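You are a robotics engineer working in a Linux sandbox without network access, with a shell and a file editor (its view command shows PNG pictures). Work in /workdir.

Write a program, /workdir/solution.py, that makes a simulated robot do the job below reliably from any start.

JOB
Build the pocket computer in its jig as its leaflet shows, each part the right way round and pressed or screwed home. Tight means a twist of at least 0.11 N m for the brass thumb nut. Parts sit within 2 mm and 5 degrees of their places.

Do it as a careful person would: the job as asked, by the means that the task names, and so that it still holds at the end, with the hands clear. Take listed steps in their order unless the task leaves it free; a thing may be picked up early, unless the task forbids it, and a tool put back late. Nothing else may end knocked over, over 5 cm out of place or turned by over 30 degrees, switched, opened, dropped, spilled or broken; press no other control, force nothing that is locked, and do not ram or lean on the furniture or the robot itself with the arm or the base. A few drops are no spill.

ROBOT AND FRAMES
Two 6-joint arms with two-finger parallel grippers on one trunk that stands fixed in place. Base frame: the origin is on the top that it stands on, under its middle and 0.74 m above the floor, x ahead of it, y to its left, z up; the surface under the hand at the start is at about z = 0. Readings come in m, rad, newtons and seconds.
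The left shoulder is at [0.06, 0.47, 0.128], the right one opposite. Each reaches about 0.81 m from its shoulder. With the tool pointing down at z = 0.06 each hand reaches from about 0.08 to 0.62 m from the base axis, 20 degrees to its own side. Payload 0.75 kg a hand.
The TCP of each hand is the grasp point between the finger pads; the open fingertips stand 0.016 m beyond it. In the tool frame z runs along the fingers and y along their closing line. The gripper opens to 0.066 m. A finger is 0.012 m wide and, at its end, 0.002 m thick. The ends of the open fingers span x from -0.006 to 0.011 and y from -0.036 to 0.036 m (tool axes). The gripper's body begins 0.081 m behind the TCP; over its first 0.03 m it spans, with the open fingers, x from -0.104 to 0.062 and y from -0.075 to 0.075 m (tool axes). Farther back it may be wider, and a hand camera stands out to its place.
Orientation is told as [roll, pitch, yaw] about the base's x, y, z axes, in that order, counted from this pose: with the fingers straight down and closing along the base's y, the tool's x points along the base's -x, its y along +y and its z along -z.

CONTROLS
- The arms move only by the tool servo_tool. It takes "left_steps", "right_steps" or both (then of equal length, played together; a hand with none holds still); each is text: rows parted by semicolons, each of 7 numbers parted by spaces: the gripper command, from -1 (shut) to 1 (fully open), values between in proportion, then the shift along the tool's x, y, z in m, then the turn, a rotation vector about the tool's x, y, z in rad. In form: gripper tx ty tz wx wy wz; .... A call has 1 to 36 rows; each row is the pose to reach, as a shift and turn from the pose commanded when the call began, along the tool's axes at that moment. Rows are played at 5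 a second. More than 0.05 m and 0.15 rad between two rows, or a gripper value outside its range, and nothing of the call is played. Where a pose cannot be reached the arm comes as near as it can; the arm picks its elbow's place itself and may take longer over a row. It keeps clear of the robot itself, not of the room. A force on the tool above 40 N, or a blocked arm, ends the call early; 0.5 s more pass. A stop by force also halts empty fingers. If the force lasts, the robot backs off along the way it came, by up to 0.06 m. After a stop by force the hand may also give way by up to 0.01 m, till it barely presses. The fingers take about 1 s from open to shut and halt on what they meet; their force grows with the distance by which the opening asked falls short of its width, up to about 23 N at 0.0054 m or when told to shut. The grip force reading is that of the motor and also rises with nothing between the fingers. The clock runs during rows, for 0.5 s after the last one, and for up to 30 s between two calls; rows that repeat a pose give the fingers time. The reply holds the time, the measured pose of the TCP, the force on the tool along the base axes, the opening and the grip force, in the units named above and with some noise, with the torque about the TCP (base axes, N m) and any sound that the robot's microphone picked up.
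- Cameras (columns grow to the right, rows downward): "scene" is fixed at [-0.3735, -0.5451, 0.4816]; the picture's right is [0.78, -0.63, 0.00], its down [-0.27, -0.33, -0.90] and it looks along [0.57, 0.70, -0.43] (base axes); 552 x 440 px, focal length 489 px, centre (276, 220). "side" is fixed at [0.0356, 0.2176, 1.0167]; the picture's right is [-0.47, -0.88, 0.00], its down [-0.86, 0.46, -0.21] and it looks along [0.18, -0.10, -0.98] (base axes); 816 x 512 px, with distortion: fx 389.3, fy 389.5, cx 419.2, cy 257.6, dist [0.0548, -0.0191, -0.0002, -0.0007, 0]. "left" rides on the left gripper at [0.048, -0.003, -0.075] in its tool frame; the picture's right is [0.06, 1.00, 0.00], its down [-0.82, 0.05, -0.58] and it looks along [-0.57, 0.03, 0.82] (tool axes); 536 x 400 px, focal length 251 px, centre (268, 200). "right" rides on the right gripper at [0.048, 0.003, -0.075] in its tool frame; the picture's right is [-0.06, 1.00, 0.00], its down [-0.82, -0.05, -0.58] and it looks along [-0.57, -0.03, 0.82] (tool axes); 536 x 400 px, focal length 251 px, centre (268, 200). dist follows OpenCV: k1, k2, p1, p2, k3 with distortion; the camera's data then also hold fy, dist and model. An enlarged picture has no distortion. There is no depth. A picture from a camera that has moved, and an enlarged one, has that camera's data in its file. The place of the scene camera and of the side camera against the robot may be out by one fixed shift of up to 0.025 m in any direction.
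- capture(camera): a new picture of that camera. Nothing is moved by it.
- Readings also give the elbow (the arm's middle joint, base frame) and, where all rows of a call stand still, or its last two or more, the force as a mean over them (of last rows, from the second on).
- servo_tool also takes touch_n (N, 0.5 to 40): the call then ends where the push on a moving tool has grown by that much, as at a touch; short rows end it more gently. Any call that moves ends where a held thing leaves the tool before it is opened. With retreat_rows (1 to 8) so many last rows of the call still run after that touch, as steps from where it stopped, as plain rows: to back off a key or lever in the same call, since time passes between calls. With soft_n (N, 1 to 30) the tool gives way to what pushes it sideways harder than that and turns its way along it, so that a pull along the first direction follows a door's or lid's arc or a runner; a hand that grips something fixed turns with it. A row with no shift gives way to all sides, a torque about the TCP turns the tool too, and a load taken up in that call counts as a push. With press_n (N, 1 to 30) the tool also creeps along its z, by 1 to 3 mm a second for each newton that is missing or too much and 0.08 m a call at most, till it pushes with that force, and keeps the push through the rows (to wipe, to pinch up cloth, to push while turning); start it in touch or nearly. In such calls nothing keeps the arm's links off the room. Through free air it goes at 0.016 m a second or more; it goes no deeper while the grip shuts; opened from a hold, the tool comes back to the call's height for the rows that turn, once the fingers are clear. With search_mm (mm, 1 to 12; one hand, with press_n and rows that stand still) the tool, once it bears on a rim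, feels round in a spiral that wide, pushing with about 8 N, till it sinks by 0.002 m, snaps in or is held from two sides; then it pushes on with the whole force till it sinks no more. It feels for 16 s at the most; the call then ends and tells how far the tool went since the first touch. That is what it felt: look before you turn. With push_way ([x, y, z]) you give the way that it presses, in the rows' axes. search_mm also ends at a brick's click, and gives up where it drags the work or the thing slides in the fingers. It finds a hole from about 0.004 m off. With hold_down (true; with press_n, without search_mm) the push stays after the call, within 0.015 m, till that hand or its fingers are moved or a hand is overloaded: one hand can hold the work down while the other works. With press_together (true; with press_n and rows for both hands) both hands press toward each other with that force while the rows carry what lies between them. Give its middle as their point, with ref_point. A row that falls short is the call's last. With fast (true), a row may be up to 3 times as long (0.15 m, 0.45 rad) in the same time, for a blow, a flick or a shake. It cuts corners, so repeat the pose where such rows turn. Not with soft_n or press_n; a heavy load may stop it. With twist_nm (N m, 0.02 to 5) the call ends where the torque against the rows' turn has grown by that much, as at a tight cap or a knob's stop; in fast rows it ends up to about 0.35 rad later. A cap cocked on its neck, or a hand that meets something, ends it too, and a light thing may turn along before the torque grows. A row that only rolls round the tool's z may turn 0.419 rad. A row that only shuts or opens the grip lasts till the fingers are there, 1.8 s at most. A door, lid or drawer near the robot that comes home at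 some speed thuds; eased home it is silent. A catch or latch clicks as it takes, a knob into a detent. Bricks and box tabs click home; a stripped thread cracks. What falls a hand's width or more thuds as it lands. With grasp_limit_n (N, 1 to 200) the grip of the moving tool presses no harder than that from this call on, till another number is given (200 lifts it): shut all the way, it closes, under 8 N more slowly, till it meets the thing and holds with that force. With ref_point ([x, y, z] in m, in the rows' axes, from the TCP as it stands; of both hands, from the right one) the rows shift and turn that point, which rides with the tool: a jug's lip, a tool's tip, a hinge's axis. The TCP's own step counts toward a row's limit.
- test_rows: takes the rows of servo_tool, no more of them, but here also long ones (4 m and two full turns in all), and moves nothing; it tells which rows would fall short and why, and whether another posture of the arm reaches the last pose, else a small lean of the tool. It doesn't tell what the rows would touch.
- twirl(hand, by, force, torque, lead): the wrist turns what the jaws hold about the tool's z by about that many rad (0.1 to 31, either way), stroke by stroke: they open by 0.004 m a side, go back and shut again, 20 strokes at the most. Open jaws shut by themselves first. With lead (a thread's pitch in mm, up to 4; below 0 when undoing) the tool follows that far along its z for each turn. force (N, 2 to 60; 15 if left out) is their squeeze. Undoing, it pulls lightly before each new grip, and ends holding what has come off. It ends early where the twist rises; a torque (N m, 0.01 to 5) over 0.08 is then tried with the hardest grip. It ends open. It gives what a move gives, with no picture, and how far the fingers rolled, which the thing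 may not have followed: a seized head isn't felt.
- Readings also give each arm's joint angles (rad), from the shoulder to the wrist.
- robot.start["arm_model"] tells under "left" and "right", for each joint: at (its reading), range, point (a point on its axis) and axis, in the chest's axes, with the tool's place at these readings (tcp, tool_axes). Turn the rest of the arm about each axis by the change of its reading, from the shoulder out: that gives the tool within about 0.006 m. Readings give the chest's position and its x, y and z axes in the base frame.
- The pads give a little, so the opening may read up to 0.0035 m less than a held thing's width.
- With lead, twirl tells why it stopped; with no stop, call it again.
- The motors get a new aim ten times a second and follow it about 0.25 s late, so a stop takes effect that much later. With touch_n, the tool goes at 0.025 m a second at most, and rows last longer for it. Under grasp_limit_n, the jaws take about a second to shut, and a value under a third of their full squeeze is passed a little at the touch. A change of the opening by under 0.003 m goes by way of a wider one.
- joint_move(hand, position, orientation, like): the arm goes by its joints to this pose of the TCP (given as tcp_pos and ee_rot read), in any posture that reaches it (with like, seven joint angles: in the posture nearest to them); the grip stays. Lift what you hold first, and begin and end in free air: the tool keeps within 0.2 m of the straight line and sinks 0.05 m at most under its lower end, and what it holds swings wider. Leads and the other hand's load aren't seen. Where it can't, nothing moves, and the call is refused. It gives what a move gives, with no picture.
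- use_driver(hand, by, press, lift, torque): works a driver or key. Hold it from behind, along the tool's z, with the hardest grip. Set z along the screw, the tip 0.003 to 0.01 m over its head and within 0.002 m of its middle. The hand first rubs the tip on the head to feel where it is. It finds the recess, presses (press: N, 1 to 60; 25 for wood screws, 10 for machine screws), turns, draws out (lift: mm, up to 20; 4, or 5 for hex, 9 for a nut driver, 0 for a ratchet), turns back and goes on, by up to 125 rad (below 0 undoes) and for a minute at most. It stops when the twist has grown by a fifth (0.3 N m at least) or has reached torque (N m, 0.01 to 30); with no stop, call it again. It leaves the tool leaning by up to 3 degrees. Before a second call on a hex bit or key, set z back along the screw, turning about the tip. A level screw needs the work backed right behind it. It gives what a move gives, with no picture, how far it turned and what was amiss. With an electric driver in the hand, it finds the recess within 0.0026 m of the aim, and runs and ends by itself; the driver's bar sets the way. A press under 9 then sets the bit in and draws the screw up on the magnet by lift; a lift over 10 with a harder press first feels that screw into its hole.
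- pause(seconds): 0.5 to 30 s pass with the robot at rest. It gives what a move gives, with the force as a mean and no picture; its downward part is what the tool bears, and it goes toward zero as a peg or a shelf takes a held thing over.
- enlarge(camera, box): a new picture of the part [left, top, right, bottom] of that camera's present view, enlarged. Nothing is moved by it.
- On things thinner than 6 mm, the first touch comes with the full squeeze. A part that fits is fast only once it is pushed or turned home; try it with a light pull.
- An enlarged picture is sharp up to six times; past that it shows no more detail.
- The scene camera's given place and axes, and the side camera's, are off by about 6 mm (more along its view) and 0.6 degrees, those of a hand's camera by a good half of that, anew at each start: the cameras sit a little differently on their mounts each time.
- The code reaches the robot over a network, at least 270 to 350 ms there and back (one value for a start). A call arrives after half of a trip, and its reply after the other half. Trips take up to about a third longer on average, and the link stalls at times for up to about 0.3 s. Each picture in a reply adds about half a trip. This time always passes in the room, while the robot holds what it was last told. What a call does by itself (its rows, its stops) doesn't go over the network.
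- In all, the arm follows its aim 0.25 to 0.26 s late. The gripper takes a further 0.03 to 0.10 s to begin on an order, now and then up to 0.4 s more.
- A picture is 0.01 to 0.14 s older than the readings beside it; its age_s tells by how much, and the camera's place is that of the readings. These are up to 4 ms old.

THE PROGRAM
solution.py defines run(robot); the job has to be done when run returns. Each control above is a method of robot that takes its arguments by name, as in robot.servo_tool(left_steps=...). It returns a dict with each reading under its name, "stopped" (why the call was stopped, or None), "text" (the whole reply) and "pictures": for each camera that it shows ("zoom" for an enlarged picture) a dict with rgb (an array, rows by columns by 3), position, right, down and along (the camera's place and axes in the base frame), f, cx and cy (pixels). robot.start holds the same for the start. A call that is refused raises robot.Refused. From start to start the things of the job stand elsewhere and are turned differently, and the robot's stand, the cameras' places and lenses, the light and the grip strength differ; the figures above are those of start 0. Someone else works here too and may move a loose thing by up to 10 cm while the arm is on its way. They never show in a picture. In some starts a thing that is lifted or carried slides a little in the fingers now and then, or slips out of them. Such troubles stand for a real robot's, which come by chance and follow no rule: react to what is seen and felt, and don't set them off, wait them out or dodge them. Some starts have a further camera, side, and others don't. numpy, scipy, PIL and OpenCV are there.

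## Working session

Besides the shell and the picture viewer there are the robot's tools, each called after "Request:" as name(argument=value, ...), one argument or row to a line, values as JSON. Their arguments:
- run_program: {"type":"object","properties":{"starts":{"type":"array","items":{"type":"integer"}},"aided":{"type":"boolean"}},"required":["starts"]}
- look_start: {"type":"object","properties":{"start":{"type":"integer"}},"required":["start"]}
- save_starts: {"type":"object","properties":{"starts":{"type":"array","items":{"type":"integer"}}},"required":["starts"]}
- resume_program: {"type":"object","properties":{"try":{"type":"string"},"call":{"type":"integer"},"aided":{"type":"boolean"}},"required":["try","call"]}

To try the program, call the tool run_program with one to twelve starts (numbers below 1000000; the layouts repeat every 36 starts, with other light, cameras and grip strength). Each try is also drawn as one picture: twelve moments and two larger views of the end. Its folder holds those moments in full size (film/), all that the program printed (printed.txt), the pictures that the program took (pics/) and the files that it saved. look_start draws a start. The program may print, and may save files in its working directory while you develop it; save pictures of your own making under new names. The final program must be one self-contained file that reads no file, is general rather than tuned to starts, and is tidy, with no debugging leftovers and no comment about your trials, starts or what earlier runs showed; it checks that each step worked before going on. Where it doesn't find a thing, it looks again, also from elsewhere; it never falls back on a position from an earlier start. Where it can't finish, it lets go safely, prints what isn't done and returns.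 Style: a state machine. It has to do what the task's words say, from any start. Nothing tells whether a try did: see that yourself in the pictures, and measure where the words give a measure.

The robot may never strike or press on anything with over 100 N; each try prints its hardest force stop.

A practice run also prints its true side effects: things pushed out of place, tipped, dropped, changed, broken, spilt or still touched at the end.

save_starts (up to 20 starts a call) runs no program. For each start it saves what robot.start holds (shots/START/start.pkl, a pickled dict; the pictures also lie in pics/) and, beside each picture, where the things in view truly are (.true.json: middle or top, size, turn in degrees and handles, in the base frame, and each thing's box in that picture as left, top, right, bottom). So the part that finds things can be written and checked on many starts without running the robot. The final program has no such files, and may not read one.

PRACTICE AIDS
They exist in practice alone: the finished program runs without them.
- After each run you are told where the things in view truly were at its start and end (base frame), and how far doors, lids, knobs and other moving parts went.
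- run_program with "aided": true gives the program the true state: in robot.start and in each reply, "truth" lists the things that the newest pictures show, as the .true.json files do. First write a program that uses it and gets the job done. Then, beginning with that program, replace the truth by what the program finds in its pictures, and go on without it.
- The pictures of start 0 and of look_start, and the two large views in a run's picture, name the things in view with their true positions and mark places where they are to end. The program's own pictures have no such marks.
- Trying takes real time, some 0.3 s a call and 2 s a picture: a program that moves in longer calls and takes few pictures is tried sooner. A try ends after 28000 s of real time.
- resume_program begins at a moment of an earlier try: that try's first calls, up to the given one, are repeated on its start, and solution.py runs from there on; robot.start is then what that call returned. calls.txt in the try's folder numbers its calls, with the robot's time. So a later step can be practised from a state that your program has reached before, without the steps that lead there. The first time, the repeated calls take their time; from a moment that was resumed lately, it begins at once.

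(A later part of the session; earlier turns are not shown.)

```bash
cd /workdir/dev; cat geom.py solids.py vision.py
```

```text
import math

import cv2
import numpy as np
from scipy.spatial.transform import Rotation

# ---------------------------------------------------------------------------- geometry

MM = 1e-3
DEG = math.pi / 180
UP = np.array([0.0, 0.0, 1.0])
TOOL_DOWN = np.diag([-1.0, 1.0, -1.0])
inv = np.linalg.inv
norm = np.linalg.norm


def turn(vector):
    return cv2.Rodrigues(np.asarray(vector, float))[0]


def turn_vector(rotation):
    return Rotation.from_matrix(rotation).as_rotvec()


def pose(rotation=None, position=(0, 0, 0)):
    result = np.eye(4)
    if rotation is not None:
        result[:3, :3] = rotation
    result[:3, 3] = position
    return result


def flat_pose(x, y, z=0.0, yaw=0.0):
    return pose(turn((0, 0, yaw)), (x, y, z))


def step_pose(step):
    """The pose for a shift and a rotation vector."""
    return pose(turn(step[3:]), step[:3])


def pose_step(transform):
    return np.r_[transform[:3, 3], turn_vector(transform[:3, :3])]


def apply(transform, points):
    return np.asarray(points, float) @ transform[:3, :3].T + transform[:3, 3]


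def yaw_of(transform):
    return math.atan2(transform[1, 0], transform[0, 0])


def wrap(angle):
    return (angle + math.pi) % (2 * math.pi) - math.pi


def adjoint(transform):
    """Carries a small step from the frame `transform` into the frame it is given in."""
    rotation, position = transform[:3, :3], transform[:3, 3]
    result = np.kron(np.eye(2), rotation)
    result[:3, 3:] = np.cross(position, rotation.T).T
    return result


def spread(shift_mm, turn_deg):
    """Covariance of a small step; each argument is one number or one for each axis."""
    return np.diag(np.r_[np.ones(3) * shift_mm * MM, np.ones(3) * turn_deg * DEG] ** 2)
from geom import *

# ---------------------------------------------------------------------------- solids

COLOURS = {
    "table": (180, 180, 180), "jig": (108, 107, 112), "black": (58, 56, 57), "glass": (30, 27, 27),
    "finger": (38, 37, 35), "green": (72, 100, 58), "pcb": (58, 122, 80), "blue": (48, 68, 128),
    "orange": (230, 115, 55), "red": (195, 50, 42), "purple": (115, 60, 160), "brass": (200, 150, 55),
    "copper": (200, 115, 60), "metal": (175, 170, 165), "cream": (220, 208, 180), "grille": (88, 84, 86),
    "paper": (215, 208, 195),
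}


class Solid:
    """A convex prism or frustum, given in mm. Edges of a plain solid are not used for fitting."""

    def __init__(self, lower, upper, colour, plain=False):
        self.material, self.colour, self.plain = colour, np.array(COLOURS[colour], float), plain
        lower, upper = np.array(lower, float) * MM, np.array(upper, float) * MM
        self.corners = np.vstack([lower, upper])
        lower_next, upper_next = np.roll(lower, -1, 0), np.roll(upper, -1, 0)
        sides = np.cross(upper_next - lower, upper - lower_next)
        caps = [np.cross(ring, np.roll(ring, -1, 0)).sum(0) for ring in (lower, upper)]
        normals, anchors = np.vstack([sides, caps]), np.vstack([lower, lower[0], upper[0]])
        normals /= norm(normals, axis=1, keepdims=True)
        normals *= np.sign(((anchors - self.corners.mean(0)) * normals).sum(1))[:, None]
        self.normals, self.offsets = normals, (normals * anchors).sum(1)
        count = len(lower)
        sides = normals[:count]
        self.edges = np.stack([
            np.vstack([lower, upper, lower]), np.vstack([lower_next, upper_next, upper]), np.vstack([sides] * 3),
            np.vstack([np.tile(normals[-2], (count, 1)), np.tile(normals[-1], (count, 1)), np.roll(sides, 1, 0)]),
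        ], 1)


def prism(outline, z0, z1, colour, plain=False):
    return Solid([(x, y, z0) for x, y in outline], [(x, y, z1) for x, y in outline], colour, plain)


def box(x, y, length, width, z0, z1, colour, radius=0.0, plain=False):
    angles = np.arange(4) * 30 * DEG if radius else [0.0]
    outline = [(x + sx * (length / 2 - radius) + radius * math.cos(a + k * 90 * DEG),
                y + sy * (width / 2 - radius) + radius * math.sin(a + k * 90 * DEG))
               for k, (sx, sy) in enumerate([(1, 1), (-1, 1), (-1, -1), (1, -1)]) for a in angles]
    return prism(outline, z0, z1, colour, plain)


def circle(diameter):
    angles = np.arange(32) * math.pi / 16
    return np.c_[np.cos(angles), np.sin(angles)] * diameter / 2


def disc(x, y, diameter, z0, z1, colour, plain=False):
    return prism(circle(diameter) + (x, y), z0, z1, colour, plain)


def rod(x0, x1, z, diameter, colour):
    return Solid(*[[(x, a, z + b) for a, b in circle(diameter)] for x in (x0, x1)], colour)


class Shape:
    """Solids that move together."""

    def __init__(self, solids):
        self.solids = solids
        shown = [(index, solid) for index, solid in enumerate(solids) if not solid.plain]
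        self.edges = np.concatenate([solid.edges for _, solid in shown])
        self.edge_owner = np.concatenate([[index] * len(solid.edges) for index, solid in shown])
        corners = np.vstack([solid.corners for solid in solids])
        self.low, self.high = corners.min(0), corners.max(0)
        self.middle = (self.low + self.high) / 2
        self.corners = np.array([(x, y, z) for x in (self.low[0], self.high[0])
                                 for y in (self.low[1], self.high[1]) for z in (self.low[2], self.high[2])])


def cast(bodies, rays):
    """First hit of rays (x, y, 1) from a camera on bodies [(shape, pose in the camera's frame)].

    Gives its depth, the index of the body, that of the solid, and the shaded colour."""
    depth, body_hit, solid_hit = np.full(len(rays), np.inf), np.full(len(rays), -1), np.full(len(rays), -1)
    colour = np.tile(np.array(COLOURS["table"], float), (len(rays), 1))
    for body, (shape, place) in enumerate(bodies):
        origin, directions = inv(place)[:3, 3], rays @ place[:3, :3]
        for index, solid in enumerate(shape.solids):
            corners = apply(place, solid.corners)
            if corners[:, 2].max() < 0.005:
                continue
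            near = np.arange(len(rays))
            if corners[:, 2].min() > 0.005:
                flat = corners[:, :2] / corners[:, 2:]
                (x0, y0), (x1, y1) = flat.min(0), flat.max(0)
                near = near[(rays[:, 0] > x0) & (rays[:, 0] < x1) & (rays[:, 1] > y0) & (rays[:, 1] < y1)]
                if not len(near):
                    continue
            slope = directions[near] @ solid.normals.T + 1e-12
            reach = (solid.offsets - solid.normals @ origin) / slope
            entries = np.where(slope < 0, reach, -np.inf)
            entry, face = entries.max(1), entries.argmax(1)
            hit = (entry < np.where(slope > 0, reach, np.inf).min(1)) & (entry > 0) & (entry < depth[near])
            near = near[hit]
            depth[near], body_hit[near], solid_hit[near] = entry[hit], body, index
            colour[near] = solid.colour * (0.62 + 0.38 * solid.normals[face[hit], 2:])
    return depth, body_hit, solid_hit, colour
from solids import *

# ---------------------------------------------------------------------------- pictures and model fitting

OPPONENT = np.array([[0.333, 0.333, 0.333], [0.8, -0.8, 0.0], [0.4, 0.4, -0.8]], np.float32)


def sample(image, points):
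    """Interpolated image values at points [..., (column, row)]."""
    grid = points.reshape(len(points), -1, 2).astype(np.float32)
    values = cv2.remap(image, grid[..., 0], grid[..., 1], cv2.INTER_LINEAR, borderMode=cv2.BORDER_REPLICATE)
    return values.reshape(*points.shape[:-1], -1)


def table_colour(rgb):
    """The colour of the bench top, which is the commonest light grey in a picture."""
    pixels = cv2.resize(rgb, None, fx=0.25, fy=0.25, interpolation=cv2.INTER_AREA).reshape(-1, 3).astype(float)
    grey = pixels[(np.ptp(pixels, axis=1) < 0.25 * pixels.max(1))
                  & (pixels.mean(1) > 0.7 * np.percentile(pixels.mean(1), 85))]
    return np.median(grey if len(grey) > 50 else pixels, 0)


class View:
    """A picture, balanced so that the bench top has a standard grey."""

    def __init__(self, picture, white):
        self.rgb = picture["rgb"].astype(np.float32) * (np.array(COLOURS["table"]) / white).astype(np.float32)
        self.image = self.rgb @ OPPONENT.T
        self.f, self.centre = picture["f"], np.array([picture["cx"], picture["cy"]]) - 0.5
        self.size = np.array(self.rgb.shape[1::-1])

    def project(self, points):
        return points[..., :2] / np.maximum(points[..., 2:], 0.005) * self.f + self.centre

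    def rays(self, pixels):
        return np.c_[(pixels - self.centre) / self.f, np.ones(len(pixels))]

    def shows(self, pixels, margin=3):
        return ((pixels > margin) & (pixels < self.size - 1 - margin)).all(-1)


class Outline:
    """Points on those edges of a shape that a view should show, each with its expected contrast."""

    def __init__(self, view, shape, place, others, spacing=4.0, most=900):
        self.view = view
        start, end, face_a, face_b = shape.edges.transpose(1, 0, 2)
        sight = inv(place)[:3, 3] - start
        front_a, front_b = (face_a * sight).sum(1) > 0, (face_b * sight).sum(1) > 0
        crease = (face_a * face_b).sum(1) < 0.8
        length = norm(view.project(apply(place, start)) - view.project(apply(place, end)), axis=1)
        length = np.minimum(length, 1500) * ((front_a != front_b) | (front_a & crease))
        total = np.r_[0, np.cumsum(length)]
        along = np.arange(spacing / 2, total[-1], spacing)
        edge = np.searchsorted(total, along, "right") - 1
        points = start[edge] + (end - start)[edge] * ((along - total[edge]) / length[edge])[:, None]
        seen = apply(place, points)
        keep = np.flatnonzero(view.shows(view.project(seen)) & (seen[:, 2] > 0.02))
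        keep = keep[np.unique(np.linspace(0, len(keep) - 1, min(len(keep), 2 * most)).astype(int))]
        edge, points, seen = edge[keep], points[keep], seen[keep]
        pixels = view.project(seen)
        tangent = view.project(apply(place, points + 0.01 * (end - start)[edge])) - pixels
        normals = tangent[:, ::-1] * (1, -1) / (norm(tangent, axis=1, keepdims=True) + 1e-12)
        rays = view.rays(np.vstack([pixels + k * normals for k in (-0.3, 0.3, -2.0, 2.0)]))
        depth, body, solid, colour = (a.reshape(4, len(points), *a.shape[1:])
                                      for a in cast([(shape, place)] + others, rays))
        own = ((body[:2] == 0) & (solid[:2] == shape.edge_owner[edge])).any(0)
        open_sight = (depth[:2] > seen[:, 2] - 1.2 * MM).all(0)
        contrast = (colour[1] - colour[0]) @ OPPONENT.T
        strength = norm(contrast, axis=1)
        uncrowded = (norm(colour[2:] - colour[:2], axis=2) < 0.35 * strength + 6).all(0)
        keep = own & open_sight & uncrowded & (strength > 12)
        self.points, self.normals, self.edge = points[keep], normals[keep], edge[keep]
        self.contrast = contrast[keep] / strength[keep, None]
        self.strength = strength[keep]

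    def jacobian(self, place):
        """Pixels that each point moves along its normal for a small step of the shape."""
        seen = apply(place, self.points)
        gradient = np.c_[self.normals, -(self.normals * seen[:, :2]).sum(1) / seen[:, 2]] * self.view.f / seen[:, 2:]
        gradient = gradient @ place[:3, :3]
        return np.c_[gradient, np.cross(self.points, gradient)]

    def responses(self, place, reach):
        """How well the picture shows each edge at every half pixel up to `reach` pixels off, from 0 to 1."""
        offsets = np.arange(-2 * reach - 2, 2 * reach + 3) / 2
        pixels = self.view.project(apply(place, self.points))[:, None] + self.normals[:, None] * offsets[:, None]
        tangent = (self.normals[:, ::-1] * (1, -1))[:, None]
        profile = sum(sample(self.view.image, pixels + k * tangent) for k in (-1, 0, 1)) / 3
        change = profile[:, 4:] + profile[:, 3:-1] - profile[:, 1:-3] - profile[:, :-4]
        size = norm(change, axis=2)
        match = np.maximum((change * self.contrast[:, None]).sum(2), 0) ** 2 / (size + 1e-6)
        return match / (match + 8 + 0.25 * self.strength[:, None])

    def offsets(self, place, reach):
        """Offset to the likeliest edge for each point, in pixels, and the trust in it."""
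        response = self.responses(place, reach + 1)
        left, middle, right = response[:, :-2], response[:, 1:-1], response[:, 2:]
        where = (np.arange(middle.shape[1]) - middle.shape[1] // 2) / 2
        peaks = middle * ((middle >= left) & (middle > right))
        best = np.arange(len(peaks)), (peaks * np.exp(-(where / reach) ** 2)).argmax(1)
        bend = np.minimum(left[best] - 2 * middle[best] + right[best], -1e-6)
        fine = np.clip((left[best] - right[best]) / (4 * bend), -0.25, 0.25)
        return where[best[1]] + fine, np.clip(peaks[best] * 2.5 - 0.4, 0, 1)


class Fit:
    """A fitted pose, its covariance, the share of the edges that were found there, and their number."""

    def __init__(self, place, covariance, support, count):
        self.place, self.covariance, self.support, self.count = place, covariance, support, count


def search(view, shape, place, covariance, others):
    """The pose within the given uncertainty at which the most edges show."""
    random = np.random.default_rng(0)
    root = np.linalg.cholesky(covariance + 1e-14 * np.eye(6))
    best, width = np.zeros(6), 1.0
    for _ in range(4):
        current = place @ step_pose(root @ best)
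        outline = Outline(view, shape, current, others, 3.0, 350)
        if len(outline.points) < 12:
            break
        jacobian = outline.jacobian(current) @ root
        scatter = np.sqrt((jacobian ** 2).sum(1).mean()) * width
        reach = int(min(3 * scatter + 3, 70))
        response = outline.responses(current, reach).astype(np.float32)
        rows = np.arange(len(response))
        seeds, local = np.zeros((1, 6)), width
        for _ in range(4):
            blur = max(scatter * local / width * 0.25, 0.5)
            smooth = cv2.dilate(response, np.ones((1, 2 * int(blur) + 1), np.uint8))
            smooth = cv2.GaussianBlur(smooth, (6 * int(blur + 1) * 2 + 1, 1), 2 * blur)
            trials = seeds[random.integers(len(seeds), size=1200)] + random.normal(size=(1200, 6)) * local
            trials[:len(seeds)] = seeds
            columns = np.clip(np.rint(2 * (trials @ jacobian.T + reach)).astype(int), 0, 4 * reach)
            scores = smooth[rows, columns].mean(1) - 0.002 * ((trials + best) ** 2).sum(1)
            seeds, local = trials[np.argsort(-scores)[:20]], local * 0.45
        best, width = best + seeds[0], width * 0.55
        if scatter < 4:
            break
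    return place @ step_pose(root @ best)


def refine(views, shape, start, prior, covariance, others):
    """Least-squares fit of a shape's edges in views taken from one place, held by a prior pose."""
    place, prior_weight = start, inv(covariance)
    normal, support, count = prior_weight, 0.0, 0
    for reach, tolerance in ((4, 2.0), (3, 1.0), (2, 0.6)):
        outlines = [o for o in (Outline(view, shape, place, others) for view in views) if len(o.points) > 3]
        if not outlines:
            break
        scales = [math.sqrt(o.view.f / views[0].f) for o in outlines]
        found = [o.offsets(place, math.ceil(reach * scale)) for o, scale in zip(outlines, scales)]
        offset = np.concatenate([f[0] / scale for f, scale in zip(found, scales)])
        trust = np.concatenate([f[1] for f in found])
        jacobian = np.vstack([o.jacobian(place) / scale for o, scale in zip(outlines, scales)])
        away, step = pose_step(inv(prior) @ place), np.zeros(6)
        for _ in range(8):
            miss = offset - jacobian @ step
            weight = trust / (1 + (miss / tolerance) ** 2) ** 2
            normal = jacobian.T @ (jacobian * weight[:, None]) + prior_weight
            step = np.linalg.solve(normal, jacobian.T @ (weight * offset) - prior_weight @ away)
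        place = place @ step_pose(step)
        support, count = float(np.mean((trust > 0.2) & (abs(miss) < 0.9))), len(miss)
    return Fit(place, inv(normal), support, count)


def fit(views, shape, prior, covariance, others=()):
    others = list(others)
    return refine(views, shape, search(views[0], shape, prior, covariance, others), prior, covariance, others)
```

```bash
cd /workdir/dev; cat models.py arm.py
```

```text
from solids import *

# ---------------------------------------------------------------------------- the kit
# Shapes are in mm with z = 0 at their foot. Seen as on the leaflet, x points right and y away.

SIDES = (-1, 1)
QUADRANTS = ((1, 1), (-1, 1), (-1, -1), (1, -1))
STUDS = (-62, 48)


def jig_shape():
    """The jig with the back shell in it."""
    solids = [box(0, 0, 176, 154, 0, 5, "jig", 5), box(0, 0, 150, 128, 5, 8.9, "green", 2.5),
              box(0, -33, 116, 25, 8.9, 10.9, "black")]
    solids += [box(x, -33, 11.2, 14.4, 10.9, 11, "red") for x in (-8.5, 47.5)]
    for a in SIDES:
        solids += [box(99 * a, 0, 22, 24, 0, 3.8, "jig"), disc(100 * a, 0, 8.6, 3.8, 6.4, "metal", plain=True),
                   disc(50 * a, 48, 8, 8.9, 12.9, "green"), disc(50 * a, 12, 8, 8.9, 12.9, "green"),
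                   disc(50 * a, 48, 3.6, 12.9, 20, "jig", plain=True)]
    for a, b in QUADRANTS:
        solids += [box(78.6 * a, 59.6 * b, 6, 22, 5, 7.9, "jig"), box(67.6 * a, 67.6 * b, 16, 6, 5, 7.9, "jig")]
        solids += [box(x * a, -33 + 11.15 * b, 5.8, 2.8, 10.9, 20.3, "black") for x in (10, 46)]
    for x in (-56, 0, 56):
        solids += [box(x, -33, 5, 13, 10.9, 23, "black", plain=True), box(x, -33, 1.9, 12.3, 23, 26.1, "metal")]
    for x in STUDS:
        solids += [disc(x, 0, 6, 8.9, 25, "green", plain=True), disc(x, 0, 5.1, 25, 39, "metal"),
                   Solid([(x + a, b, 39) for a, b in circle(5.1)], [(x + a, b, 41) for a, b in circle(3.1)], "metal")]
    return Shape(solids)


def board_shape():
    solids = [box(0, 0, 112, 50, 0, 2, "blue", 2), box(0, -22.5, 24, 5, 2, 9.1, "cream"),
              box(-53, -3, 4.1, 24.1, 2, 2.1, "orange")]
    for x, length in ((-28, 13.7), (0, 15.6), (28, 13.7)):
        solids += [box(x, 20.7, length, 9, 8.8, 9.1, "metal"), box(x, 20.7, length, 9, 2, 8.8, "grille", plain=True)]
    for a in SIDES:
        solids += [box(-28, -3 + 8.33 * a, 40.7, 2.05, 2, 4.7, "cream"), disc(50 * a, 18, 7.4, 2, 2.05, "brass"),
                   box(-28 + 19.33 * a, -3, 2.05, 14.6, 2, 4.7, "cream")]
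    outer, inner = circle(21.2)[::2] + (30, -3), circle(17)[::2] + (30, -3)
    return Shape(solids + [prism([outer[k - 1], outer[k], inner[k], inner[k - 1]], 2, 5.5, "black") for k in range(16)])


def processor_shape():
    return Shape([box(0, 0, 44, 30, 3, 4.8, "pcb", 1.5), box(0, 0, 36, 14, 0, 3, "black", plain=True),
                  box(0, 0, 24, 24, 4.8, 7, "pcb", plain=True), box(0, 0, 22, 22, 7, 8, "metal"),
                  box(-20, 0, 4.2, 24.1, 4.8, 4.9, "orange")])


def sink_shape():
    return Shape([box(0, 0, 28, 28, 0, 4, "copper")]
                 + [box(6.25 * a, 6.25 * b, 3, 3, 4, 10, "copper") for a in range(-2, 3) for b in range(-2, 3)])


def speaker_shape():
    return Shape([disc(0, 0, 28, 5, 12, "black"), disc(0, 0, 16, 0, 5, "black"),
                  disc(0, 0, 24, 12, 12.3, "grille", plain=True)])


def cell_shape():
    return Shape([rod(-24.5, 15.2, 9, 18, "purple"), rod(15.2, 24, 9, 18, "red")])


def frame_shape():
    solids = [box(0, 0, 140.4, 16, 17.5, 23, "black"), box(68, 0, 12, 12.2, 23, 23.1, "orange")]
    for a in SIDES:
        solids += [box(0, 61.6 * a, 150, 4.8, 0, 23, "black"), box(72.6 * a, 0, 4.8, 118.4, 0, 23, "black")]
    return Shape(solids + [disc(x, 0, 5.9, 23, 23.05, "glass") for x in STUDS])


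def nut_shape():
    return Shape([disc(0, 0, 15, 0, 11, "brass"), disc(0, 0, 5.55, 11, 11.05, "glass")])


def screen_shape():
    return Shape([box(0, 0, 150, 56, 4, 12, "green", 2.5), box(0, 0, 138, 44, 0, 4, "black", plain=True),
                  box(0, 2.1, 124.6, 42.1, 12, 12.1, "glass"), box(57.4, -23.6, 10.3, 3.4, 12, 12.1, "orange")])


def keyboard_shape():
    solids = [box(0, 0, 150, 56, 4.8, 11, "green", 2.5), box(0, 0, 138, 44, 0, 4.8, "black", plain=True)]
    for row in range(4):
        for column in range(12):
            if (row, column) != (0, 6):
                extra = 11.12 * ((row, column) == (0, 5))
                x, y = 0.6 + (column - 5.5) * 11.12 + extra / 2, (row - 1.5) * 11.63
                rings = [[(x + a * (size + extra) / 2, y + b * size / 2, z) for a, b in QUADRANTS]
                         for size, z in ((9.15, 11), (8, 13))]
                solids.append(Solid(*rings, "orange" if (row, column) == (3, 0) else "cream"))
    return Shape(solids)


def leaflet_shape():
    """The leaning leaflet; its foot runs along x."""
    return Shape([Solid(*[[(210 * a, y + 2 * b + 2, z) for a, b in QUADRANTS] for y, z in ((0, 0), (153, 265))],
                        "paper")])


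def finger_shape(opening):
    """Both fingers in the tool's frame."""
    solids = []
    for side in SIDES:
        def section(x0, x1, y0, y1, z):
            return [(x, side * (opening / MM / 2 + y), z) for x, y in ((x0, y0), (x1, y0), (x1, y1), (x0, y1))]
        middle = section(-11.1, 14.0, 2.6, 14.6, -12)
        solids += [Solid(section(-1.3, 8.7, -0.1, 1.65, 16), middle, "finger"),
                   Solid(middle, section(-28, 23, 7, 37, -60), "finger", plain=True),
                   Solid(section(0, 27, 5, 36, -36), section(-20, 30, 7, 40, -70), "finger", plain=True)]
    return Shape(solids)
from models import *
from vision import *

# ---------------------------------------------------------------------------- arms

JOINTS = [0, 1, 3, 4, 5, 6]
OPEN = 0.066
FINGERTIP = np.array([3.7, 0.0, 16.0]) * MM


def nearest_rotation(matrix):
    left, _, right = np.linalg.svd(matrix)
    return left @ right


def camera_pose(picture):
    return pose(nearest_rotation(np.c_[picture["right"], picture["down"], picture["along"]]), picture["position"])


def reported_pose(reply, hand):
    rotation = Rotation.from_euler("xyz", reply[hand + "_ee_rot"]).as_matrix()
    return pose(rotation @ TOOL_DOWN, reply[hand + "_tcp_pos"])


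class Chain:
    """The kinematics of one arm, as its motors tell them."""

    def __init__(self, model, chest):
        self.rest, self.limits = np.array(model["at"])[JOINTS], np.array(model["range"])[JOINTS]
        self.points = np.array(model["point"])[JOINTS] + chest
        self.axes = np.array(model["axis"])[JOINTS]
        self.axes /= norm(self.axes, axis=1, keepdims=True)
        self.tool = pose(nearest_rotation(np.transpose(model["tool_axes"])), np.array(model["tcp"]) + chest)

    def forward(self, angles):
        """The tool's pose, and a point and the axis of each joint."""
        rotation, shift, points, axes = np.eye(3), np.zeros(3), [], []
        for point, axis, change in zip(self.points, self.axes, angles - self.rest):
            points.append(rotation @ point + shift)
            axes.append(rotation @ axis)
            rotation = rotation @ turn(axis * change)
            shift = points[-1] - rotation @ point
        return pose(rotation, shift) @ self.tool, np.array(points), np.array(axes)

    def solve(self, target, seed=None):
        """The joint angles for a pose, with the elbow up; None if it is out of reach."""
        if seed is None:
            wrist = apply(target @ inv(self.tool), self.points[4]) - self.points[0]
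            wrist_at_rest = self.points[4] - self.points[0]
            swing = wrap(math.atan2(wrist[1], wrist[0]) - math.atan2(wrist_at_rest[1], wrist_at_rest[0]))
            roll = wrap(yaw_of(target) - yaw_of(self.tool) - swing)
            seed = self.rest + np.r_[swing * np.sign(self.axes[0, 2]), 0, 0, 0, 0, roll * np.sign(self.axes[5, 2])]
        angles = np.array(seed, float)
        for _ in range(20):
            tool, points, axes = self.forward(angles)
            miss = np.r_[target[:3, 3] - tool[:3, 3], turn_vector(target[:3, :3] @ tool[:3, :3].T)]
            if abs(miss).max() < 1e-6:
                return np.r_[angles[:5], wrap(angles[5])]
            jacobian = np.c_[np.cross(axes, tool[:3, 3] - points), axes].T
            change = np.linalg.solve(jacobian.T @ jacobian + 1e-7 * np.eye(6), jacobian.T @ miss)
            angles += change * min(1.0, 0.5 / abs(change).max())
        return None


class Arm:
    """One arm with its camera. Poses are true ones in the base frame; postures are joint readings."""

    def __init__(self, robot, hand):
        self.robot, self.hand, self.side = robot, hand, 1 if hand == "left" else -1
        start = robot.start
        self.chain = Chain(start["arm_model"][hand], np.round(start["chest position"], 3))
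        self.given_mount = inv(reported_pose(start, hand)) @ camera_pose(start["pictures"][hand])
        self.errors = np.zeros(15)      # of the joints' zeros (6), the camera's mount (6) and the arm's foot (3)
        self.slack = np.array([[0, 0, 0, 0, 0, 0], [4, 13, 9, 2.5, 3, 5]]).T * 1e-3     # bias and friction
        self.slack_covariance = np.array([np.diag([0.3 * band, 0.3 * band]) ** 2 for band in self.slack[:, 1]])
        self.grip, self.command = 1.0, None
        self.read(start)

    # -- where things are

    def tool(self, posture=None):
        posture = self.posture if posture is None else posture
        return pose(None, self.errors[12:]) @ self.chain.forward(posture + self.errors[:6])[0]

    def mount(self):
        return step_pose(self.errors[6:12]) @ self.given_mount

    def solve(self, target):
        """The posture that puts the tool at a pose; None if there is no comfortable one."""
        angles = self.chain.solve(pose(None, -self.errors[12:]) @ target)
        if angles is None:
            return None
        posture = angles - self.errors[:6]
        low = np.maximum(self.chain.limits[:, 0] + 0.06, (-np.inf, -np.inf, 0.55, -1.2, 0.3, -np.inf))
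        high = np.minimum(self.chain.limits[:, 1] - 0.06, (np.inf, np.inf, np.inf, 1.2, np.inf, np.inf))
        return posture if (posture > low).all() and (posture < high).all() else None

    def read(self, reply):
        self.reply, self.opening = reply, reply[self.hand + "_grip_width"]
        self.locate(reported_pose(reply, self.hand), np.array(reply[self.hand + "_joint angles"])[JOINTS])

    def locate(self, reported, near):
        posture = self.chain.solve(reported, near)
        self.posture = near if posture is None else posture

    def look(self):
        picture = self.robot.capture(camera=self.hand)["pictures"][self.hand]
        self.locate(camera_pose(picture) @ inv(self.given_mount), self.posture)
        view = View(picture, table_colour(picture["rgb"]))
        view.posture, view.place = self.posture, self.tool() @ self.mount()
        view.fingers = (finger_shape(self.opening), inv(self.mount()))
        return view

    # -- moving

    def bias(self, posture):
        """What the command must be ahead of the posture for the joints to rest there."""
        _, points, axes = self.chain.forward(posture)
        elbow, wrist = (points[[2, 4]] - points[1]) @ np.cross(axes[1], UP)
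        return self.slack[:, 0] - np.array([0, 0.030 * (wrist + elbow), 0.032 * (wrist - elbow), 0, 0, 0])

    def rebase(self):
        """Gives the arm a known command, near where it is."""
        target = self.chain.forward(self.posture + self.bias(self.posture))[0]
        self.read(self.robot.joint_move(
            hand=self.hand, position=target[:3, 3].tolist(), like=np.insert(self.posture, 2, 0).tolist(),
            orientation=Rotation.from_matrix(target[:3, :3] @ TOOL_DOWN).as_euler("xyz").tolist()))
        self.command = None if self.reply["stopped"] else target

    def play(self, commands, **options):
        """Plays commanded poses as rows. False if the robot stopped early."""
        for first in range(0, len(commands), 36):
            part = commands[first:first + 36]
            rows = ";".join(" ".join(f"{value:.6f}" for value in (self.grip, *pose_step(inv(self.command) @ target)))
                            for target in part)
            self.read(self.robot.servo_tool(**{self.hand + "_steps": rows}, **options))
            self.command = part[-1]
            if self.reply["stopped"]:
                return False
        return True

    def glide(self, waypoints, pace=1.0):
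        """Moves through postures, leading each joint by its friction, and leaves the joints free of strain."""
        corners = [self.posture] + list(waypoints)
        path = np.vstack([np.linspace(a, b, 8, endpoint=False) for a, b in zip(corners, corners[1:])] + corners[-1:])
        tools = [self.chain.forward(posture)[0] for posture in path]
        steps = np.array([pose_step(inv(a) @ b) for a, b in zip(tools, tools[1:])])
        effort = np.r_[0, np.cumsum(np.maximum(norm(steps[:, :3], axis=1) / 0.04, norm(steps[:, 3:], axis=1) / 0.13))]
        speeds = [1.0]
        while sum(speeds) * pace < effort[-1]:
            count = len(speeds) + 1
            speeds = [min(1.0, 0.4 * (k + 1), 0.2 * 2.0 ** min(count - 1 - k, 3)) for k in range(count)]
        marks = np.r_[0, np.cumsum(speeds)] / sum(speeds) * effort[-1]
        postures = np.array([np.interp(marks, effort, column) for column in path.T]).T
        commands, lean = [], np.zeros(6)
        for before, posture in zip(postures, postures[1:]):
            lean = np.where(abs(posture - before) > 1e-5, np.sign(posture - before), lean)
            commands.append(posture + self.bias(posture) + lean * self.slack[:, 1])
        commands += [commands[-1]] * self.dwell + [postures[-1] + self.bias(postures[-1])]
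        if not self.play([self.chain.forward(command)[0] for command in commands]):
            return False
        self.learn(postures[-1] - self.posture, lean, abs(postures[-1] - postures[0]))
        return True

    dwell = 2

    def learn(self, shortfall, lean, travel):
        """Updates each moved joint's bias and friction from how far it fell short."""
        for joint in np.flatnonzero(lean):
            covariance, band = self.slack_covariance[joint], self.slack[joint, 1]
            covariance += np.diag([0.15 * band, 0.05 * band]) ** 2 * (1 + min(travel[joint] / 0.05, 4))
            effect = np.array([1.0, lean[joint]])
            noise = (0.5e-3 + min(0.05 * travel[joint], 4e-3)) ** 2
            gain = covariance @ effect / (effect @ covariance @ effect + noise)
            self.slack[joint] += gain * np.clip(shortfall[joint], -0.01, 0.01)
            self.slack[joint, 1] = max(self.slack[joint, 1], 1e-3)
            covariance -= np.outer(gain, effect @ covariance)

    def trim(self, target, tilt=0.6 * DEG):
        """A posture that brings the fingertips to a pose, sparing waist and elbow if a slight tilt will do."""
        tool, points, axes = self.chain.forward(self.posture + self.errors[:6])
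        tip = apply(tool, FINGERTIP)
        miss = np.r_[apply(target, FINGERTIP) - tip - self.errors[12:], turn_vector(target[:3, :3] @ tool[:3, :3].T)]
        jacobian = np.c_[np.cross(axes, tip - points), axes].T
        weight = np.array([1, 1, 1, 0.01, 0.01, 0.05])
        for free in ([1, 3, 4, 5], [0, 1, 3, 4, 5], [1, 2, 3, 4, 5], [0, 1, 2, 3, 4, 5]):
            change = np.zeros(6)
            change[free] = np.linalg.lstsq(jacobian[:, free] * weight[:, None], miss * weight, rcond=None)[0]
            if norm((miss - jacobian @ change)[3:5]) < tilt:
                break
        return self.posture + change * (abs(change) * norm(jacobian[:3], axis=0) + 0.06 * abs(change) > 0.08 * MM)
```

```bash
cd /workdir/dev; cat finder.py bench.py base.py tools.py; cat ../solution.py
```

```text
from arm import *

# ---------------------------------------------------------------------------- finding things


def shades(rgb):
    """Logarithmic brightness and two measures of hue."""
    opponent = rgb @ OPPONENT.T
    return np.concatenate([np.log(opponent[..., :1] + 20), opponent[..., 1:] / (opponent[..., :1] + 25)], -1)


def resemblance(shade, material):
    """How much shades look like a material, from 0 to 1."""
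    expected = shades(np.array(COLOURS[material], np.float32))
    saturation = norm(expected[1:])
    along = expected[1:] / saturation if saturation > 0.01 else np.array([1, 0], np.float32)
    brighter, hue = shade[..., 0] - expected[0], shade[..., 1:] - expected[1:]
    distance = ((brighter / 0.33) ** 2 + (hue @ along / (0.07 + 0.35 * saturation)) ** 2
                + (hue @ (along[::-1] * (1, -1)) / (0.07 + 0.15 * saturation)) ** 2)
    return (1 / (1 + (distance / 4) ** 2)).astype(np.float32)


class Pattern:
    """A shape as seen from above, for finding it in a picture that is mapped onto the bench."""

    def __init__(self, shape, period):
        self.radius = norm(shape.corners[:, :2], axis=1).max()
        self.cell = np.clip(self.radius / 14, 1.3 * MM, 3 * MM)
        self.half = int((self.radius + 0.012) / self.cell) + 1
        axis = np.arange(-self.half, self.half + 1) * self.cell
        x, y = np.meshgrid(axis, axis)
        depth, _, solid, _ = cast([(shape, pose(np.diag([1.0, -1, -1]), (0, 0, 5)))],
                                  np.c_[x.ravel() / 5, -y.ravel() / 5, np.ones(x.size)])
        self.height = np.median(5 - depth[solid >= 0])
        material = np.array([s.material for s in shape.solids] + ["table"])[solid].reshape(x.shape)
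        gap = cv2.distanceTransform((material == "table").astype(np.uint8), cv2.DIST_L2, 3) * self.cell
        masks = {name: material == name for name in set(material.ravel()) - {"table"}}
        self.materials = sorted(masks, key=lambda name: -masks[name].sum())[:3]
        shares = np.array([masks[name].sum() for name in self.materials]) ** 0.5
        layers = [masks[name] / masks[name].sum() * 0.65 * share / shares.sum()
                  for name, share in zip(self.materials, shares)]
        rim = (gap > 0.002 + 0.15 * self.height) & (gap < 0.008 + 0.3 * self.height)
        self.materials.append("table")
        self.layers = np.dstack(layers + [0.35 * rim / rim.sum()]).astype(np.float32)
        count = max(1, int(period * self.radius / (2.5 * self.cell)))
        self.yaws = np.arange(count) * period / count

    def matches(self, view, hidden, low, high, count):
        """The best poses on the bench between two corners."""
        x, y = np.meshgrid(*[np.arange(a - self.half * self.cell, b + self.half * self.cell, self.cell)
                             for a, b in zip(low, high)])
        pixels = view.project(apply(inv(view.place), np.dstack([x, y, np.full_like(x, self.height)])))
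        seen = view.shows(pixels, 0) & (sample(hidden, pixels / 4)[..., 0] < 0.5)
        if seen.sum() < 50:
            return []
        left, top, width, height = cv2.boundingRect(seen.astype(np.uint8))
        crop = np.s_[max(top - self.half, 0):top + height + self.half, max(left - self.half, 0):left + width + self.half]
        x, y, pixels, seen = x[crop], y[crop], pixels[crop], seen[crop]
        if min(x.shape) <= 2 * self.half:
            return []
        shade = shades(sample(view.rgb, pixels))
        maps = np.dstack([np.where(seen, resemblance(shade, name), np.float32(0.35)) for name in self.materials])
        scores = np.array([cv2.matchTemplate(maps, cv2.warpAffine(
            self.layers, cv2.getRotationMatrix2D((self.half, self.half), -yaw / DEG, 1), self.layers.shape[:2]),
            cv2.TM_CCORR) for yaw in self.yaws])
        best, found = scores.max(0), []
        while len(found) < count and best.max() > 0.5:
            row, column = np.unravel_index(best.argmax(), best.shape)
            middle = row + self.half, column + self.half
            found.append((best.max(), flat_pose(x[middle], y[middle], 0, self.yaws[scores[:, row, column].argmax()])))
            cv2.circle(best, (int(column), int(row)), int(0.7 * self.radius / self.cell), 0, -1)
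        return found


def hidden_pixels(view, bodies):
    """Where bodies cover the picture, at a quarter of its size."""
    columns, rows = np.meshgrid(*[np.arange(0, size, 4) for size in view.size])
    covered = cast(bodies, view.rays(np.c_[columns.ravel(), rows.ravel()]))[1] >= 0
    return covered.reshape(rows.shape).astype(np.float32)


def likeness(view, shape, place, others):
    """How well the picture has the shape's colours, and what share of the shape is in sight."""
    outline = view.project(apply(place, shape.corners))
    low, high = np.maximum(outline.min(0), -view.size), np.minimum(outline.max(0), 2 * view.size)
    step = max(math.sqrt(max(np.prod(high - low), 1) / 4000), 0.7)
    pixels = np.dstack(np.meshgrid(*[np.arange(a, b, step) for a, b in zip(low, high)])).reshape(-1, 2)
    depth, _, solid, _ = cast([(shape, place)], view.rays(pixels))
    shown = np.flatnonzero((solid >= 0) & view.shows(pixels, 0))
    shown = shown[cast(others, view.rays(pixels[shown]))[0] > depth[shown]]
    if len(shown) < 10:
        return 0.0, 0.0
    shade = shades(sample(view.rgb, pixels[shown]))
    material = np.array([s.material for s in shape.solids])[solid[shown]]
    names, counts = np.unique(material, return_counts=True)
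    means = [resemblance(shade[material == name], name).mean() + 0.02 for name in names]
    return math.exp(np.average(np.log(means), weights=counts ** 0.3)), len(shown) / (solid >= 0).sum()
from finder import *

# ---------------------------------------------------------------------------- the bench

HAND_SPHERES = np.array([(0, y, -88, 30) for y in (-55, -27, 0, 27, 55)] + [
    (48, 0, -82, 18), (-80, 0, -108, 32), (-45, 0, -112, 26), (0, 0, -135, 35), (0, 0, -185, 40)]) * MM
FINGER_SPHERES = np.array([(2, 18, -48, 26), (3, 9, -14, 15), (4, 3, 9, 7)]) * MM
MAST = [((0, 0, 0), (0, 0, 0.02), 0.044), ((0, 0, 0.02), (0, 0, 0.07), 0.034), ((0, 0, 0.08), (-0.17, 0, 0.55), 0.021)]
SIGHT_LINE = np.array([-0.24, 0.0, 0.97])       # in the tool's frame: the camera's clear view past the fingers
ARM_ERRORS = np.r_[np.array([1.8, 0.5, 0.5, 3.5, 2.5, 2.0]) * DEG, [4 * MM] * 3, [0.3 * DEG] * 3, [2 * MM] * 3]


class Setback(Exception):
    """A step did not go as planned."""


def upright(x, y, z, yaw=0.0):
    """The tool's pose with the fingers straight down."""
    return flat_pose(x, y, z, yaw) @ pose(TOOL_DOWN)


def raised(place, height):
    return pose(None, UP * height) @ place


def camera_doubt(place, shift_mm, turn_deg):
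    """Covariance of a thing's pose in a camera's frame that comes from not knowing the camera's pose."""
    carry = adjoint(inv(place))
    return carry @ spread(shift_mm, turn_deg) @ carry.T


def segment_distance(points, start, end):
    start, way = np.array(start), np.subtract(end, start)
    return norm(points - start - np.clip((points - start) @ way / (way @ way), 0, 1)[:, None] * way, axis=1)


class Thing:
    """Something on the bench; `period` is the turn after which it looks the same."""

    def __init__(self, name, shape, period=2 * math.pi):
        self.name, self.shape, self.period = name, shape, period
        self.pattern = Pattern(shape, period)
        self.place = None


class Bench:
    """What is known of the workplace, and safe motion and seeing within it."""

    def __init__(self, robot):
        self.arms = [Arm(robot, "left"), Arm(robot, "right")]
        self.jig, self.leaflet = Thing("jig", jig_shape()), Thing("leaflet", leaflet_shape())
        self.sightings, self.finger_fits = [], []

    # -- moving safely

    def clearance(self, arm, posture, opening=OPEN, load=None, floor=-1.0):
        """The least distance of a hand and the points that it carries from anything tall."""
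        tool, joints, _ = arm.chain.forward(posture + arm.errors[:6])
        fingers = FINGER_SPHERES + (0, opening / 2, 0, 0)
        spheres = np.vstack([HAND_SPHERES, fingers, fingers * (1, -1, 1, 1)])
        if load is not None:
            spheres = np.vstack([spheres, np.c_[load, np.zeros(len(load))]])
        centres, foot = apply(tool, spheres[:, :3]), joints[1] * (1, 1, 0)
        rods = MAST + [(foot, joints[1], 0.06), (joints[1], joints[2], 0.03)]
        gaps = [segment_distance(centres, start, end) - radius for start, end, radius in rods]
        gaps.append(centres[:, 2] - floor)
        if self.leaflet.place is None:
            gaps.append(np.maximum((0.44 - centres[:, 0]) * 0.866 + centres[:, 2] * 0.5, centres[:, 2] - 0.27))
        else:
            x, y, z = apply(inv(self.leaflet.place), centres).T
            gaps.append(norm(np.maximum([z * 0.5 - y * 0.866, abs(x) - 0.21, z - 0.265, y - 0.2], 0), axis=0))
        return (np.min(gaps, 0) - spheres[:, 3]).min()

    def route(self, arm, goal, load=None):
        """Postures that lead to a goal over the parts and clear of the mast and the leaflet."""
        start = arm.posture
        height = max(arm.tool()[2, 3], arm.tool(goal)[2, 3], 0.12)
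        hub = arm.solve(upright(0.25, 0.22 * arm.side, min(height, 0.24)))
        routes = [[goal], [np.r_[start[:5], goal[5]], goal], [np.r_[goal[:5], start[5]], goal],
                  [np.r_[hub[:5], (start[5] + goal[5]) / 2], goal],
                  [np.r_[hub[:5], start[5]], np.r_[hub[:5], goal[5]], goal]]

        def room(postures):
            return min(self.clearance(arm, posture, arm.opening, load, 0.035) for posture in postures)

        enough = min(0.02, room([start, goal]) - 0.002)
        return max(routes, key=lambda way: min(enough, room(np.vstack(
            [np.linspace(a, b, 14) for a, b in zip([start] + way, way)]))))

    def travel(self, arm, goal, load=None):
        """Takes a hand to a posture, after moving the other one out of its way."""
        other = self.arms[arm is self.arms[0]]
        if other.tool()[1, 3] * other.side < 0.34 and not self.parking(arm, goal):
            self.park(other)
        if not arm.glide(self.route(arm, goal, load)):
            raise Setback(f"the {arm.hand} arm was stopped on its way")

    def parking(self, arm, goal):
        return arm.tool(goal)[1, 3] * arm.side > 0.34 and arm.tool(goal)[2, 3] > 0.19

    def park(self, arm):
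        goal = arm.solve(upright(0.26, 0.38 * arm.side, 0.2))
        self.travel(arm, goal)

    def viewpoint(self, arm, point, distance, yaw=0.0):
        """A posture from which the camera has a clear view of a point, as nearly from above as it can."""
        outward = point[:2] - arm.chain.points[0, :2]
        axis = np.r_[outward[1], -outward[0], 0] / norm(outward)
        for lean in (0, 12, 24, 36, 48):
            for swing in (0, 30, -30, 60, -60, 90, -90, 135, -135, 180):
                rotation = turn(axis * lean * DEG) @ upright(0, 0, 0, yaw + swing * DEG)[:3, :3]
                posture = arm.solve(pose(rotation, point - rotation @ (arm.mount()[:3, 3] + SIGHT_LINE * distance)))
                if posture is not None and self.clearance(arm, posture, floor=0.035) > 0.02:
                    return posture
        return None

    def look_at(self, arm, point, distance, yaw=0.0):
        posture = self.viewpoint(arm, np.array(point, float), distance, yaw)
        if posture is None:
            return None
        self.travel(arm, posture)
        return arm.look()

    # -- calibration

    def sight_jig(self, arm, view):
        """Fits the jig in a picture and improves the arm's calibration with it. False if it is not there."""
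        shape = self.jig.shape
        if any(sighting[0] is arm for sighting in self.sightings):
            guesses = [self.jig.place]
        else:
            matches = self.jig.pattern.matches(view, hidden_pixels(view, [view.fingers]), (0.1, -0.25), (0.4, 0.25), 3)
            guesses = [place @ flat_pose(0, 0, 0, yaw) for _, place in matches for yaw in (0, math.pi)]
        priors = [inv(view.place) @ guess for guess in guesses]
        fits = [fit([view], shape, prior, camera_doubt(prior, 3, 1) + spread((5, 5, 12), 3), [view.fingers])
                for prior in priors]
        best = max(fits, key=lambda found: found.support, default=None)
        if best is None or best.support < 0.72 or best.count < 120:
            return False
        if self.jig.place is None:
            seen = view.place @ best.place
            self.jig.place = flat_pose(*seen[:2, 3], 0, yaw_of(seen))
        self.sightings.append((arm, view.posture, best))
        self.calibrate()
        return True

    def sight_fingers(self, arm, view):
        """Fits the fingertips in a picture, which tells where the camera sits on the hand."""
        shape, place = view.fingers
        found = fit([view], shape, place, spread(3.5, 0.15))
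        if found.support > 0.6:
            self.finger_fits.append((arm, found))

    def calibrate(self):
        """Solves for the errors of both arms and the jig's place from all sightings."""
        prior = np.r_[ARM_ERRORS, ARM_ERRORS, 1, 1, 1] ** -2.0
        for _ in range(4):
            normal = np.diag(prior)
            pull = -prior * np.r_[self.arms[0].errors, self.arms[1].errors, 0, 0, 0]
            terms = []
            for arm, posture, found in self.sightings:
                _, points, axes = arm.chain.forward(posture + arm.errors[:6])
                tool, to_jig = arm.tool(posture), adjoint(inv(self.jig.place))
                twists = np.c_[np.cross(points + arm.errors[12:], axes), axes].T
                effect = -to_jig @ np.c_[twists, adjoint(tool), np.eye(6, 3)]
                terms.append((arm, effect, np.eye(6)[:, [0, 1, 5]],
                              pose_step(inv(self.jig.place) @ tool @ arm.mount() @ found.place),
                              4 * found.covariance + camera_doubt(found.place, 0.3, 0.08)))
            for arm, found in self.finger_fits:
                terms.append((arm, -np.eye(6, 15, 6), np.zeros((6, 3)), pose_step(arm.mount() @ found.place),
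                              4 * found.covariance + spread(0.1, (1, 1, 0.1))))
            for arm, effect, jig_effect, miss, covariance in terms:
                jacobian = np.c_[effect * (arm is self.arms[0]), effect * (arm is self.arms[1]), jig_effect]
                normal += jacobian.T @ inv(covariance) @ jacobian
                pull += jacobian.T @ inv(covariance) @ miss
            change = np.linalg.solve(normal, pull)
            for arm, part in zip(self.arms, (change[:15], change[15:30])):
                arm.errors += part
            self.jig.place = self.jig.place @ flat_pose(change[30], change[31], 0, change[32])
        self.misses = [term[3] for term in terms]

    def learn_arm(self, arm):
        """Calibrates an arm by looking at the jig from several sides."""
        first = (0.24, 0.04, 0) if self.jig.place is None else self.jig.place[:3, 3]
        for point in (first, (0.2, 0.12, 0), (0.2, -0.12, 0), (0.3, 0.0, 0)):
            view = self.look_at(arm, point, 0.33)
            if view is not None:
                self.sight_fingers(arm, view)
                view.fingers = (view.fingers[0], inv(arm.mount()))
                if self.sight_jig(arm, view):
                    break
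        else:
            raise Setback("the jig was not found")
        seen = 0
        for shift, distance, yaw in ((0.12, 0.3, 0), (0.0, 0.21, 80), (0.09, 0.22, 10), (-0.03, 0.2, -80), (0, 0.2, 0)):
            view = self.look_at(arm, self.jig.place[:3, 3] + (0, shift * arm.side, 0), distance, yaw * DEG)
            if view is not None:
                self.sight_fingers(arm, view)
                seen += self.sight_jig(arm, view)
        if seen < 3:
            raise Setback(f"the {arm.hand} camera could not make out the jig")

    def survey(self, arm):
        """Pictures of an arm's half of the bench."""
        points = [(x, 0.22 * arm.side, 0) for x in (0.0, 0.11, 0.22, 0.33, 0.44, 0.55)]
        return [view for view in (self.look_at(arm, point, 0.34) for point in points) if view is not None]
import numpy as np, cv2, time, pickle
from scipy.spatial.transform import Rotation as Rot
R0=np.diag([-1.,1,-1])
def Rof(e): return Rot.from_euler('xyz',e).as_matrix()@R0
def eof(R): return Rot.from_matrix(R@R0).as_euler('xyz')
def T_(R,p):
    T=np.eye(4);T[:3,:3]=R;T[:3,3]=p;return T
def rv(w): return Rot.from_rotvec(w).as_matrix()
def lg(R): return Rot.from_matrix(R).as_rotvec()
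inv=np.linalg.inv
class Log:
    """wraps robot; logs every call (pictures without pixels; they lie in pics/NNN_cam.png)"""
    def __init__(s,robot):
        s.robot=robot; s.log=[('start',{},robot.start)]; s.start=robot.start; s.Refused=robot.Refused; s.tag=None
    def __getattr__(s,n):
        def f(**k):
            try: r=getattr(s.robot,n)(**k)
            except s.Refused as e:
                s.log.append((n,dict(k,tag=s.tag),dict(refused=str(e)))); raise
            c=dict(r); c['pictures']={a:{x:y for x,y in p.items() if x!='rgb'} for a,p in (r.get('pictures') or {}).items()}
            s.log.append((n,dict(k,tag=s.tag),c)); return r
        return f
    def save(s): pickle.dump(s.log,open('log.pkl','wb'))
import sys,pickle,time
sys.path.insert(0,'/workdir')
from vision import *
from mont import mont
def camT(p): 
    U,_,V=np.linalg.svd(np.c_[p['right'],p['down'],p['along']]); return pose(U@V,p['position'])
def load(run):
    import glob
    return pickle.load(open(glob.glob(f'/workdir/runs/{run:03d}_*/log.pkl')[0],'rb'))
def groups(L):
    G=[]
    for i,(n,k,r) in enumerate(L):
        if n=='capture':
            p=r['pictures'][k['camera']]; w=table_colour(p['rgb'])
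            G.append(dict(i=i,tag=k['tag'],hand=k['camera'],T=camT(p),views=[View(p,w)],white=w,pics=[p]))
        if n=='enlarge' and G:
            G[-1]['views'].append(View(r['pictures']['zoom'],G[-1]['white'])); G[-1]['pics'].append(r['pictures']['zoom'])
    return G
def draw(view,bodies,scale=1,others=(),colour=None):
    im=np.clip(view.rgb,0,255).astype(np.uint8)
    if scale!=1: im=cv2.resize(im,None,fx=scale,fy=scale,interpolation=cv2.INTER_CUBIC)
    for k,(s,T) in enumerate(bodies):
        o=Outline(view,s,T,[b for j,b in enumerate(bodies) if j!=k]+list(others),spacing=4/scale**.5,most=3000)
        if len(o.points)<1: continue
        off,tr=o.offsets(T,3)
        for p,a,t in zip((view.project(apply(T,o.points))+.5)*scale-.5,off,tr):
            c=(0,255,0) if t>.2 and abs(a)<.9 else (255,255,0) if t>.2 else (255,0,255)
            x,y=int(round(p[0])),int(round(p[1]))
            if 0<=x<im.shape[1] and 0<=y<im.shape[0]: im[y,x]=c
            if scale>1.4: cv2.circle(im,(x,y),1,c,-1)
    return im
def ortho(view,T,z,x0,x1,y0,y1,res,grid=10,plane='xy'):
    xs=np.arange(x0,x1,1/res); ys=np.arange(y1,y0,-1/res)
    X,Y=np.meshgrid(xs,ys); Z=np.full_like(X,z)
    P={'xy':(X,Y,Z),'xz':(X,Z,Y),'yz':(Z,X,Y)}[plane]
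    px=view.project(apply(T,np.stack(P,-1)*MM)).astype(np.float32)
    im=np.clip(cv2.remap(view.rgb,px[...,0],px[...,1],cv2.INTER_CUBIC),0,255).astype(np.uint8)
    im=np.ascontiguousarray(im); ov=im.copy()
    for x in np.arange(math.ceil(x0/grid)*grid,x1,grid):
        u=int(round((x-x0)*res)); ov[:,u:u+1]=(0,255,255); cv2.putText(im,f'{x:g}',(u+1,10),0,.35,(255,255,0)); cv2.putText(ov,f'{x:g}',(u+1,10),0,.35,(255,255,0))
    for y in np.arange(math.ceil(y0/grid)*grid,y1,grid):
        v=int(round((y1-y)*res)); ov[v:v+1]=(0,255,255); cv2.putText(im,f'{y:g}',(0,v-1),0,.35,(255,255,0)); cv2.putText(ov,f'{y:g}',(0,v-1),0,.35,(255,255,0))
    return cv2.addWeighted(im,.7,ov,.3,0)
def save(im,path='/tmp/m.png'): cv2.imwrite(path,im[:,:,::-1])
def camcov(place,mm,deg,omm=0.01,odeg=0.01):
    A=adjoint(inv(place)); return A@spread(mm,deg)@A.T+spread(omm,odeg)
np.set_printoptions(precision=2,suppress=True,linewidth=170)
def ps(T):
    s=pose_step(T); return np.r_[s[:3]/MM,s[3:]/DEG]
import sys; sys.path.insert(0,'/workdir/dev')
from base import Log
from bench import *
def run(robot):
    robot=Log(robot); B=Bench(robot)
    try:
        for a in B.arms: a.rebase()
        a=B.arms[1]; B.travel(a,a.solve(upright(.245,-.02,.1,0.))); q=a.posture; c=q+a.bias(q); F=lambda c:a.chain.forward(c)[0]
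        a.play([F(c)]*3)
        robot.tag='pause'
        for k in range(12): robot.pause(seconds=.5)
        robot.tag='still1'
        for k in range(14): a.play([F(c)])
        robot.tag='still5'
        for k in range(10): a.play([F(c)]*5)
        robot.tag='stair'
        for k in range(16): c=c+np.array([1,0,0,1,1,1])*1.5e-3; a.play([F(c)])
        for k in range(16): c=c-np.array([1,0,0,1,1,1])*1.5e-3; a.play([F(c)])
        robot.tag='stair4'
        for k in range(10): c=c+np.array([0,0,0,0,1,0])*1.5e-3; a.play([F(c)])
        for k in range(10): c=c-np.array([0,0,0,0,1,0])*1.5e-3; a.play([F(c)])
        robot.tag='j1'
        for k in range(14): a.play([F(c+np.array([0,9e-3*(-1)**k,0,0,0,0]))]*2+[F(c)])
    finally: robot.save()
```

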